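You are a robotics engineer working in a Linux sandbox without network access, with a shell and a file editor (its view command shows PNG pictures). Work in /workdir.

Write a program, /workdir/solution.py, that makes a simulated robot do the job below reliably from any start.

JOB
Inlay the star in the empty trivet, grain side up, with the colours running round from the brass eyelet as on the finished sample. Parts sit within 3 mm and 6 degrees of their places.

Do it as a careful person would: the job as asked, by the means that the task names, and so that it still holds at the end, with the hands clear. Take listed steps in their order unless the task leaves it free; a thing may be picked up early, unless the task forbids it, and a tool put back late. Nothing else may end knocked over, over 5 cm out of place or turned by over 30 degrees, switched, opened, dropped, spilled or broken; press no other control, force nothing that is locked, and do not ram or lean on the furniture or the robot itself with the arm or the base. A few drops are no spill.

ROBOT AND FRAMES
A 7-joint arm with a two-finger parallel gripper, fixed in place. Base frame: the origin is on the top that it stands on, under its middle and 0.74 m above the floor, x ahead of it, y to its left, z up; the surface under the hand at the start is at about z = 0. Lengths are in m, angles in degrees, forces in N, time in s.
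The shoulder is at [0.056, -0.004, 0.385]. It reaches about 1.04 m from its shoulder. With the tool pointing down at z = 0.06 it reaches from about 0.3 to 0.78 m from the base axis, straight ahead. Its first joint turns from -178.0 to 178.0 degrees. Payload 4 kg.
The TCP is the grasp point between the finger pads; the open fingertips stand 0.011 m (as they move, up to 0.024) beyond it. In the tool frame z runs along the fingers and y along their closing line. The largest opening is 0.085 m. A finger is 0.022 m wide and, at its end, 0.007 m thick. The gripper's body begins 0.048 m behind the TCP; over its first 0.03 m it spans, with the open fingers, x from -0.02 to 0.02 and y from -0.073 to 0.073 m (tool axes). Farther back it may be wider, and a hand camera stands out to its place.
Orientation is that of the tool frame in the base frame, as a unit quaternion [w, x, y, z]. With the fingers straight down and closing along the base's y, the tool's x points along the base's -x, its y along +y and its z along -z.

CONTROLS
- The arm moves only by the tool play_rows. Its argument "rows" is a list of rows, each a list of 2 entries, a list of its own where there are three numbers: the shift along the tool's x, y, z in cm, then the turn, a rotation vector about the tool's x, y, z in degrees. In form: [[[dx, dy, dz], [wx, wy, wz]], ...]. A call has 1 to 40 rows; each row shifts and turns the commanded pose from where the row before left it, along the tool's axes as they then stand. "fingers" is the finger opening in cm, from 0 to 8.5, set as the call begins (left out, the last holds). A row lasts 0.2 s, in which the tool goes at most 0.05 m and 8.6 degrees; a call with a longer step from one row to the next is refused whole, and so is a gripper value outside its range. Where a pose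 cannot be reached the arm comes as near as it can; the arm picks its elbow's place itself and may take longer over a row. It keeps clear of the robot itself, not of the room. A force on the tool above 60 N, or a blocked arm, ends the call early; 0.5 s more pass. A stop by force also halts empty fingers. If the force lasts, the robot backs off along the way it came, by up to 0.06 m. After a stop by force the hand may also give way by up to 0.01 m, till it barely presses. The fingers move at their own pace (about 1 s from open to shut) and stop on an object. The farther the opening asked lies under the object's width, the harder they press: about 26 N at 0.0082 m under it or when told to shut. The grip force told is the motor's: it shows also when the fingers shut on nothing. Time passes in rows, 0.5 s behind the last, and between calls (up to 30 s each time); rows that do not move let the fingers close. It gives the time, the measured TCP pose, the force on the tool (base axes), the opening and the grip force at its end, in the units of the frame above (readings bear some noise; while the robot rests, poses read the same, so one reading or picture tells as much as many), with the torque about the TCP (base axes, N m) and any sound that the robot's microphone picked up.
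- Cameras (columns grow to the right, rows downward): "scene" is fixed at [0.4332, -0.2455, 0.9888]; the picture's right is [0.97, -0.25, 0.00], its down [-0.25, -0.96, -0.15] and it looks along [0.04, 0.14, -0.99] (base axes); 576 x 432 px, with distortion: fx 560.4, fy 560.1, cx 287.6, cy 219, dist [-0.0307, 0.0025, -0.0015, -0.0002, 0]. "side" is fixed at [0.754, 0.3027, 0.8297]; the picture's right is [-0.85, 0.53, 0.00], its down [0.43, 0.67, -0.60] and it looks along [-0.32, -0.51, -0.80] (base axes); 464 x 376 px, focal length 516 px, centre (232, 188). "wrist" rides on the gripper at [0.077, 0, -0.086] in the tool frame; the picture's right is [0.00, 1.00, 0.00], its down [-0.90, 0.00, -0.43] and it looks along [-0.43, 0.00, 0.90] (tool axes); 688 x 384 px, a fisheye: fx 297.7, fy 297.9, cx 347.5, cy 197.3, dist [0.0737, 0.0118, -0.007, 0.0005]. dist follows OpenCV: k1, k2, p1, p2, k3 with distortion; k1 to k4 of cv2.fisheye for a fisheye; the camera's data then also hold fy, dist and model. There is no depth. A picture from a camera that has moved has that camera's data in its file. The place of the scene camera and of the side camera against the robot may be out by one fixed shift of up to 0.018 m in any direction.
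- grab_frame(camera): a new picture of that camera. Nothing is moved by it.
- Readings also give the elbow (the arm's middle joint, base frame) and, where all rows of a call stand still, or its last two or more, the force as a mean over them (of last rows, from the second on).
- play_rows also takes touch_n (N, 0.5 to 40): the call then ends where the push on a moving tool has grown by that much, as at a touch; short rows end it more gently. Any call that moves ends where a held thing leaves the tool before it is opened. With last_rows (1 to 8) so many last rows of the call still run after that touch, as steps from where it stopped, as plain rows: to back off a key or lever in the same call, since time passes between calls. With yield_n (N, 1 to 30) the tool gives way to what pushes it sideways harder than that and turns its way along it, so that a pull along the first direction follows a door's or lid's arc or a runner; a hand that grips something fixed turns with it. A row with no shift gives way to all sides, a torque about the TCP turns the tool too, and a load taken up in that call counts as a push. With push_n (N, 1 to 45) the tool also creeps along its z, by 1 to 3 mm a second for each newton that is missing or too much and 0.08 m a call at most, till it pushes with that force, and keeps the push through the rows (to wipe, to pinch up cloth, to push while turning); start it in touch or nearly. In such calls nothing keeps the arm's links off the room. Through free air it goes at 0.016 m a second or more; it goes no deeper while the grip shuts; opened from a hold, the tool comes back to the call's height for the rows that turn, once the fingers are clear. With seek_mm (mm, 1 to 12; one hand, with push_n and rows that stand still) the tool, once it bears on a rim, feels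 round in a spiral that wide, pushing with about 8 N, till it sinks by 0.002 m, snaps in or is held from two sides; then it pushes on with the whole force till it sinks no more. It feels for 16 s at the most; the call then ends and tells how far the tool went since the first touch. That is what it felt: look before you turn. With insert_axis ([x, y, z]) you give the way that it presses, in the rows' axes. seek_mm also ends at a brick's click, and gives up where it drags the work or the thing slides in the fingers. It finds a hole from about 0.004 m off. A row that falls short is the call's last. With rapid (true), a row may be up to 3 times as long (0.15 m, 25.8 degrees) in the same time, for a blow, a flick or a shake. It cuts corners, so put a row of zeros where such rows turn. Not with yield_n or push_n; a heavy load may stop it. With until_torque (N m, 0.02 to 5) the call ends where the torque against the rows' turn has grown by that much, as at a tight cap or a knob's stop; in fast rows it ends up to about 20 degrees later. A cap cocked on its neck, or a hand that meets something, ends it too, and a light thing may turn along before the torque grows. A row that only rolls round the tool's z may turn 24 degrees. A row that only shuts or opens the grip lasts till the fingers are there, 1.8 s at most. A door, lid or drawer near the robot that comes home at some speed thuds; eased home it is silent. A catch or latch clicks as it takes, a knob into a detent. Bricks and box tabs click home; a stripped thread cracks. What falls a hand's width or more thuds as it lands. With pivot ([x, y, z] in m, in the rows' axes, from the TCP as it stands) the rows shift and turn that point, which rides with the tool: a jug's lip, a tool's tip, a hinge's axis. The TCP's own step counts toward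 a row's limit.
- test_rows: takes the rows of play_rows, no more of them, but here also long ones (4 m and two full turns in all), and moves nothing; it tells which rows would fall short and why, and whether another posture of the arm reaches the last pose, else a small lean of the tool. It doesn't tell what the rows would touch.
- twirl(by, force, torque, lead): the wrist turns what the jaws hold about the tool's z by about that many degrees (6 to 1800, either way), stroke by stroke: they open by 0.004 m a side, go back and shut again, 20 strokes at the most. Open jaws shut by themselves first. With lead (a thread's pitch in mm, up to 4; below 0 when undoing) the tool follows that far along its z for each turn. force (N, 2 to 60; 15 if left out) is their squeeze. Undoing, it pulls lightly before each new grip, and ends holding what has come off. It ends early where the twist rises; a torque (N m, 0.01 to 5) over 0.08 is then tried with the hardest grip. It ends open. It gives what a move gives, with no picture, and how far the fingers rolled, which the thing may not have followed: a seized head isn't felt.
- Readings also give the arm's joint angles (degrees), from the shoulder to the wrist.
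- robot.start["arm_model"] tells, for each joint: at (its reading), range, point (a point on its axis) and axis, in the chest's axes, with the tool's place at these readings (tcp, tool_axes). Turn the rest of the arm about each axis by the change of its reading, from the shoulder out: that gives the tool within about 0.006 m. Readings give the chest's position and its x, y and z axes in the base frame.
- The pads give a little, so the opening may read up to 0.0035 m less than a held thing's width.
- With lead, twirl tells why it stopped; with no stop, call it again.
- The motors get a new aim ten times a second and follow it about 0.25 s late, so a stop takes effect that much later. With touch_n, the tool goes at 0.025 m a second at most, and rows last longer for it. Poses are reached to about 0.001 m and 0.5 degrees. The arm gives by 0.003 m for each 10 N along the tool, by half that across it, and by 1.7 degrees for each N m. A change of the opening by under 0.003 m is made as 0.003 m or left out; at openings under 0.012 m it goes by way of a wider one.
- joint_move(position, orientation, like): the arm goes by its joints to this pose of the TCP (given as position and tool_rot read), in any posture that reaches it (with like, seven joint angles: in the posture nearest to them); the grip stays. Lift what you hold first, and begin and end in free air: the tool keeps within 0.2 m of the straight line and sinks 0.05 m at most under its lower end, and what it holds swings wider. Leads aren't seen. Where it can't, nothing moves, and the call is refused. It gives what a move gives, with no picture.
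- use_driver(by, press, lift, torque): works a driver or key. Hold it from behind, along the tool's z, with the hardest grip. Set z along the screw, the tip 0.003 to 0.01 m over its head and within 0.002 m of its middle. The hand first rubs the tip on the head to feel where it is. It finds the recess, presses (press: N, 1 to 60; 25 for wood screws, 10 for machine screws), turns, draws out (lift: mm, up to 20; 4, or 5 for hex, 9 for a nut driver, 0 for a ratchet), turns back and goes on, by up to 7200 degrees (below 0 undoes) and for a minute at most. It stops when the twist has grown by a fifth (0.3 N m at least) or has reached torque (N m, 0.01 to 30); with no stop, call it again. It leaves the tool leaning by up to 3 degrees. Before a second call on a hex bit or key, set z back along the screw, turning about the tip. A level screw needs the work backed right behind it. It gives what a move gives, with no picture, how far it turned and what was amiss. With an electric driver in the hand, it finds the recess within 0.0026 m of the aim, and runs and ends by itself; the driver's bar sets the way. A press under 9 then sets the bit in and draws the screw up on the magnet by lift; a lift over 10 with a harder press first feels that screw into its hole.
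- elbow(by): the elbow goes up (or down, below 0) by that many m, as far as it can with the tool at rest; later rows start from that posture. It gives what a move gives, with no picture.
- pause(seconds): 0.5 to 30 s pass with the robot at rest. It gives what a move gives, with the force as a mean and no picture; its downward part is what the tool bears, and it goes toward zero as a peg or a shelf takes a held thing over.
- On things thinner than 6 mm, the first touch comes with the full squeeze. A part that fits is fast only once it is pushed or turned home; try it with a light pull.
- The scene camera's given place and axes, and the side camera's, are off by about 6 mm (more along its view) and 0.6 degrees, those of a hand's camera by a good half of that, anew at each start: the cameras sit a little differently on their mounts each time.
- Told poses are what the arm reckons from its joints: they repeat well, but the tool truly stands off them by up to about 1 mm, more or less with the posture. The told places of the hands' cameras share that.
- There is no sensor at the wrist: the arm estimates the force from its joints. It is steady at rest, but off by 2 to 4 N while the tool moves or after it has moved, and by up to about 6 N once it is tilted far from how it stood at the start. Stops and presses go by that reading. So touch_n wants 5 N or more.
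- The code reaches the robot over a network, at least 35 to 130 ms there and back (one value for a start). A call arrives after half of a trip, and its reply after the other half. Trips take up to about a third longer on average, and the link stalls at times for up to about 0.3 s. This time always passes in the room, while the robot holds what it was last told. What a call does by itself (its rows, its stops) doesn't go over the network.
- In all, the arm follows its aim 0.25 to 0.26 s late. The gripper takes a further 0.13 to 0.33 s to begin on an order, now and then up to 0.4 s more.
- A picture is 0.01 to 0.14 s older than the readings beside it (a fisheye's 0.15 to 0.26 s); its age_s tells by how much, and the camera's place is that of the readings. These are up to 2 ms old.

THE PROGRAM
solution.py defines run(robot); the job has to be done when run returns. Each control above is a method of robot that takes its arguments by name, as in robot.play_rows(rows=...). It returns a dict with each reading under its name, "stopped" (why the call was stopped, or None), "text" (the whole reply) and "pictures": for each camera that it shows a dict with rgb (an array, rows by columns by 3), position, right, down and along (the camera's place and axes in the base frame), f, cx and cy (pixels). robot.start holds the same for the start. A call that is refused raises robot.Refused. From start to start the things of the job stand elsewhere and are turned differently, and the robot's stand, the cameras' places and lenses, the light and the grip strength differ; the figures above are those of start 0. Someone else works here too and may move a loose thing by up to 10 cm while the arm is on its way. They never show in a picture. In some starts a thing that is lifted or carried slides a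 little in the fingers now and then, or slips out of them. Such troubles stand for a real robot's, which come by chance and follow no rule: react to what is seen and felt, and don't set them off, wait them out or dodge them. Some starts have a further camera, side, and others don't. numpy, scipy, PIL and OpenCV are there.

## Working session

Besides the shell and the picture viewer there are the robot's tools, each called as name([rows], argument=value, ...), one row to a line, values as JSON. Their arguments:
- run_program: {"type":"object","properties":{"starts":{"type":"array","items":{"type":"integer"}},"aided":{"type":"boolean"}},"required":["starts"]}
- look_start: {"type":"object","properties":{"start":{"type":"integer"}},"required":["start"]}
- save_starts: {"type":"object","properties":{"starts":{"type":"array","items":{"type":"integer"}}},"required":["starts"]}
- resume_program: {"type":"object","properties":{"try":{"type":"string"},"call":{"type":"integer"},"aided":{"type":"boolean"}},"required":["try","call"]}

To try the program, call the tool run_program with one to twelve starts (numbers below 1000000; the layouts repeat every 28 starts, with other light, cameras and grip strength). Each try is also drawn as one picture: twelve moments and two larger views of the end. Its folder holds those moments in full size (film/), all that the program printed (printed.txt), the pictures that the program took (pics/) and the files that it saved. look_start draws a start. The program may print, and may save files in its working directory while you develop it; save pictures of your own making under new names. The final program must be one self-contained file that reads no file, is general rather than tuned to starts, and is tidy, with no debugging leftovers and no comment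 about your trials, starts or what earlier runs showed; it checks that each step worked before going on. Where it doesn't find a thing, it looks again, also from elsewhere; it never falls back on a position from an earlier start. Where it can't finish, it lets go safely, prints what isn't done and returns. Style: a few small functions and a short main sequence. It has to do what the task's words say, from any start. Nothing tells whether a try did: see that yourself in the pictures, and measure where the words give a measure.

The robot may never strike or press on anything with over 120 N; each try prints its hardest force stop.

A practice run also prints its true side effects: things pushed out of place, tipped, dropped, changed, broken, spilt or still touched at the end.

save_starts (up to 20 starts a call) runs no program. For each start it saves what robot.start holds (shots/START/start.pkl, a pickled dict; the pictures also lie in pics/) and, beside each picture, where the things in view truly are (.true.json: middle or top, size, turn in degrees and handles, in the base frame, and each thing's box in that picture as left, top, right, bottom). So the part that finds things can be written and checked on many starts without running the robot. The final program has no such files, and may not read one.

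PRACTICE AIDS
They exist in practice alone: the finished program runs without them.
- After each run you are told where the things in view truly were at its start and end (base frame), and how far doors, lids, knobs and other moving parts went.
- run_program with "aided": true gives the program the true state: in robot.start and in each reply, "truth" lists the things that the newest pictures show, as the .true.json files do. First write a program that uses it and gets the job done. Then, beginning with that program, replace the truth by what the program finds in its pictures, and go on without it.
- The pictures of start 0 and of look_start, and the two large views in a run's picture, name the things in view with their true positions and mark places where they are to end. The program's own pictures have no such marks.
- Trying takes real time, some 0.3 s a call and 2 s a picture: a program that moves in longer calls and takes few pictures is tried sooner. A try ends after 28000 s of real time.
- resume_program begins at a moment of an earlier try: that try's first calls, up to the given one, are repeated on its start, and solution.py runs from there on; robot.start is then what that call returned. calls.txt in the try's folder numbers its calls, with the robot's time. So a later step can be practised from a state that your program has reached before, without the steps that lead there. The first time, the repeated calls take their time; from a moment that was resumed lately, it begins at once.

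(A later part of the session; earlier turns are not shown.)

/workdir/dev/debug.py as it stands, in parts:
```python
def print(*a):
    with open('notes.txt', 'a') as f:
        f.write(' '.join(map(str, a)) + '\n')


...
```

View /workdir/runs/032_start28008/film.png

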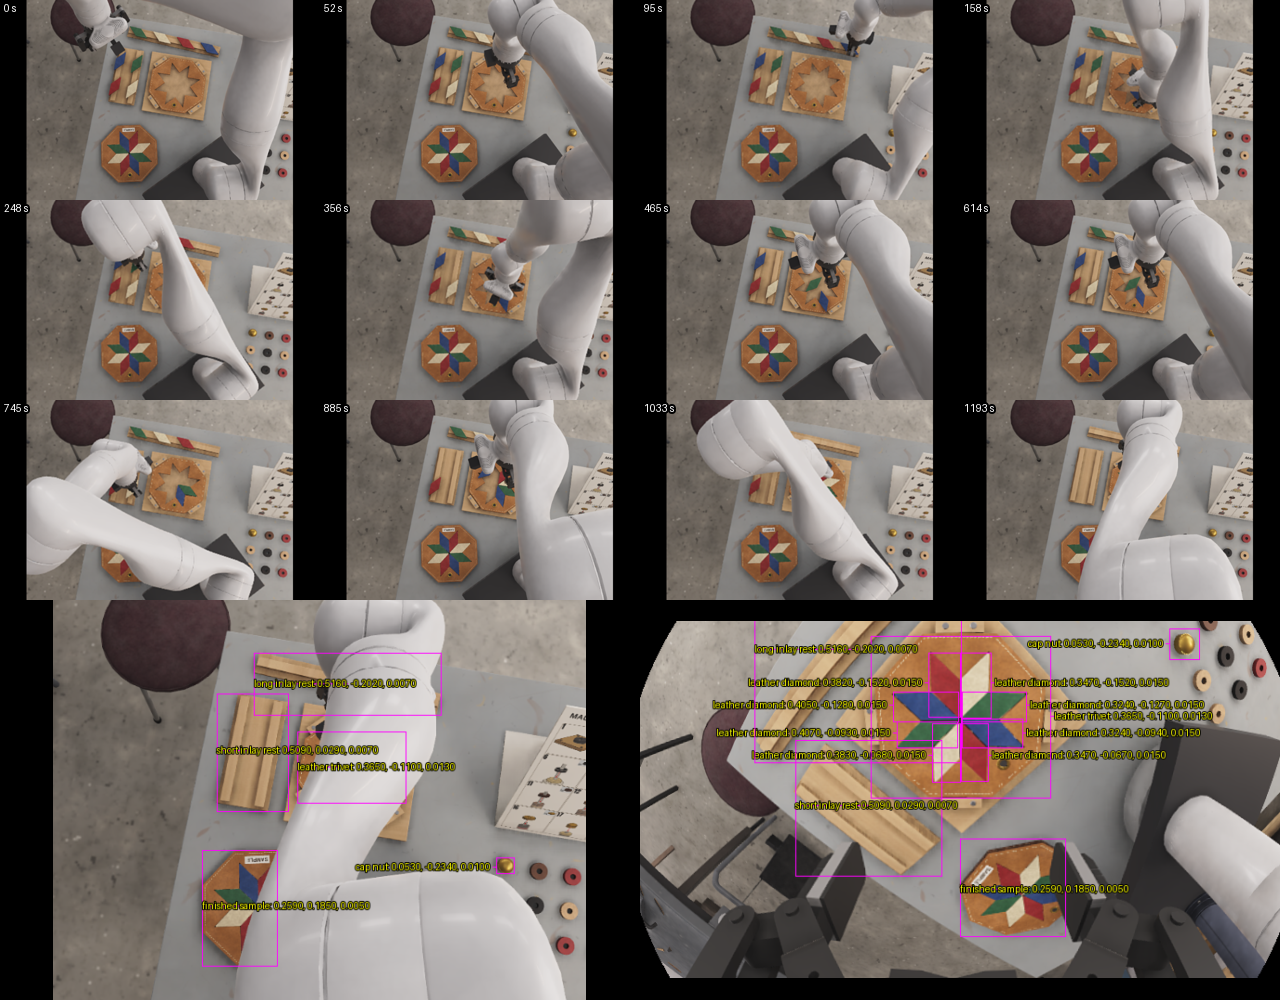

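```bash
cd /workdir && python3 dev/endcheck.py view/end_032_033.png $(ls -d runs/032_start* runs/033_start* | grep -v 560019) && python3 - <<'EOF'
import numpy as np
T = {
5600: ((435,-181),[(452,-223,-67),(418,-223,-113),(478,-163,22),(478,-198,-23),(418,-139,113),(453,-139,67),(393,-198,-158),(394,-163,-23)]),
8401: ((542,-73),[(559,-115,112),(559,-32,67),(583,-56,22),(500,-55,157),(524,-31,112),(525,-114,-112),(500,-90,-158),(583,-90,158)]),
11205: ((507,-110),[(524,-152,112),(489,-153,-113),(549,-93,22),(549,-128,157),(490,-69,113),(524,-68,67),(464,-128,-157),(464,-93,-23)]),
14007: ((506,-109),[(523,-152,-67),(488,-152,-112),(548,-92,-157),(546,-126,157),(488,-67,113),(523,-67,68),(464,-127,-157),(464,-92,-22)]),
28008: ((365,-110),[(382,-152,112),(347,-152,-113),(407,-93,22),(405,-128,-23),(347,-67,112),(383,-68,67),(324,-127,21),(324,-94,-24)]),
56011: ((507,-109),[(524,-151,112),(490,-149,-112),(549,-92,23),(548,-126,-23),(489,-67,113),(524,-67,68),(465,-126,23),(465,-92,-22)]),
84012: ((436,-181),[(454,-223,-67),(453,-140,67),(478,-163,23),(477,-198,-22),(419,-139,113),(419,-222,-113),(395,-197,23),(394,-163,-22)]),
112013: ((400,-145),[(417,-186,-68),(382,-186,-112),(442,-127,23),(441,-162,-23),(382,-103,112),(417,-103,68),(357,-162,-157),(357,-127,-23)]),
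140015: ((436,-110),[(453,-152,113),(418,-152,-113),(478,-93,23),(478,-127,-22),(419,-68,113),(453,-68,68),(394,-127,-158),(394,-93,-23)]),
280018: ((470,-145),[(486,-186,112),(488,-103,67),(512,-128,22),(511,-163,-22),(453,-103,112),(453,-187,67),(428,-163,-158),(428,-128,-23)]),
840020: ((399,-145),[(417,-187,-67),(417,-104,67),(442,-128,23),(441,-162,-23),(382,-103,112),(382,-187,-112),(357,-163,-158),(357,-128,-23)]),
1419: ((471,-145),[(489,-186,113),(454,-187,-112),(513,-127,22),(513,-163,-22),(454,-103,113),(489,-104,67),(429,-162,23),(429,-128,-22)]),
2822: ((506,-110),[(524,-152,-67),(489,-151,-112),(549,-92,-157),(548,-127,-23),(489,-68,113),(524,-68,68),(465,-127,-157),(464,-92,-22)]),
4223: ((471,-144),[(488,-185,113),(489,-103,67),(429,-161,-158),(429,-127,157),(454,-102,112),(453,-185,67),(512,-127,22),(513,-162,157)]),
7025: ((506,-109),[(524,-151,112),(489,-152,-112),(549,-92,-157),(548,-126,-22),(489,-68,113),(524,-67,68),(465,-127,-157),(464,-93,-22)]),
9826: ((507,-110),[(524,-152,112),(524,-68,68),(549,-93,23),(548,-127,-22),(491,-69,113),(489,-152,-112),(464,-127,-157),(465,-93,-22)]),
}
for R in (44.1, 44.4):
    E=[];A=[]
    for s,((x,y),D) in T.items():
        for dx,dy,dt in D:
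            ang=22.5+45*np.round((np.degrees(np.arctan2(dy-y,dx-x))-22.5)/45)
            E.append(np.hypot(dx-x-R*np.cos(np.radians(ang)),dy-y-R*np.sin(np.radians(ang)))); A.append(abs((dt-ang+90)%180-90))
    print(R, len(E), 'mean %.1f max %.1f mm, max %.1f deg'%(np.mean(E),max(E),max(A)))
EOF
for r in runs/032_start* runs/033_start*; do echo $r slips $(grep -c "left the tool" $r/printed.txt 2>/dev/null) blocked $(grep -c "lies in" $r/printed.txt 2>/dev/null); done; cmp solution.py runs/033_start9826/solution.py && echo same file
```

```text
runs/032_start112013 True ('blue', 'green', 'cream', 'red', 'blue', 'green', 'cream', 'red')
runs/032_start11205 True ('blue', 'green', 'cream', 'red', 'blue', 'green', 'cream', 'red')
runs/032_start140015 True ('blue', 'green', 'cream', 'red', 'blue', 'green', 'cream', 'red')
runs/032_start14007 True ('blue', 'green', 'cream', 'red', 'blue', 'green', 'cream', 'red')
runs/032_start280018 True ('blue', 'green', 'cream', 'red', 'blue', 'green', 'cream', 'red')
runs/032_start28008 True ('blue', 'green', 'cream', 'red', 'blue', 'green', 'cream', 'red')
runs/032_start5600 True ('blue', 'green', 'cream', 'red', 'blue', 'green', 'cream', 'red')
runs/032_start56011 True ('blue', 'green', 'cream', 'red', 'blue', 'green', 'cream', 'red')
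runs/032_start840020 True ('blue', 'green', 'cream', 'red', 'blue', 'green', 'cream', 'red')
runs/032_start8401 True ('blue', 'green', 'cream', 'red', 'blue', 'green', 'cream', 'red')
runs/032_start84012 True ('blue', 'green', 'cream', 'red', 'blue', 'green', 'cream', 'red')
runs/033_start1419 True ('blue', 'green', 'cream', 'red', 'blue', 'green', 'cream', 'red')
runs/033_start2822 True ('blue', 'green', 'cream', 'red', 'blue', 'green', 'cream', 'red')
runs/033_start4223 True ('blue', 'green', 'cream', 'red', 'blue', 'green', 'cream', 'red')
runs/033_start7025 True ('blue', 'green', 'cream', 'red', 'blue', 'green', 'cream', 'red')
runs/033_start9826 True ('blue', 'green', 'cream', 'red', 'blue', 'green', 'cream', 'red')
44.1 128 mean 1.3 max 2.5 mm, max 1.5 deg
44.4 128 mean 1.1 max 2.2 mm, max 1.5 deg
runs/032_start112013 slips 1 blocked 0
runs/032_start11205 slips 2 blocked 0
runs/032_start140015 slips 0 blocked 0
runs/032_start14007 slips 1 blocked 0
runs/032_start280018 slips 1 blocked 0
runs/032_start28008 slips 4 blocked 2
runs/032_start5600 slips 0 blocked 0
runs/032_start56011 slips 1 blocked 0
runs/032_start840020 slips 0 blocked 0
runs/032_start8401 slips 0 blocked 0
runs/032_start84012 slips 0 blocked 0
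runs/033_start1419 slips 1 blocked 0
runs/033_start2822 slips 0 blocked 0
runs/033_start4223 slips 0 blocked 0
runs/033_start7025 slips 0 blocked 0
runs/033_start9826 slips 0 blocked 0
same file
```

View /workdir/view/end_032_033.png

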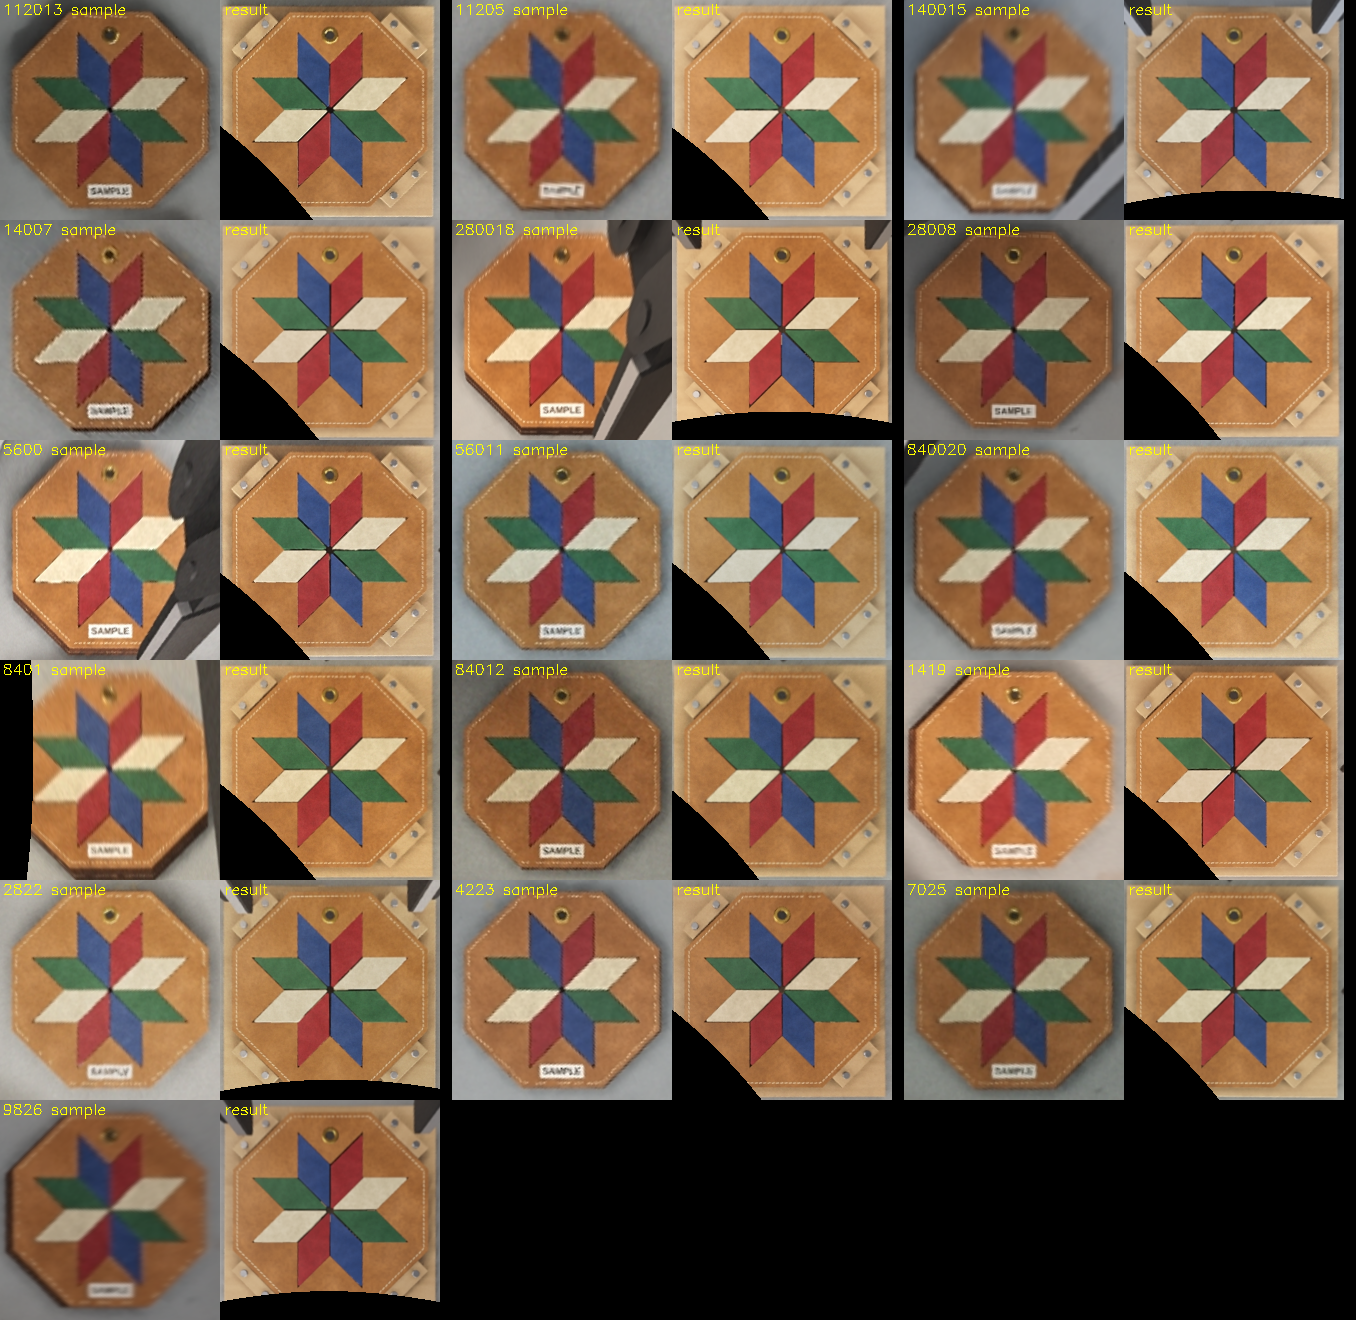

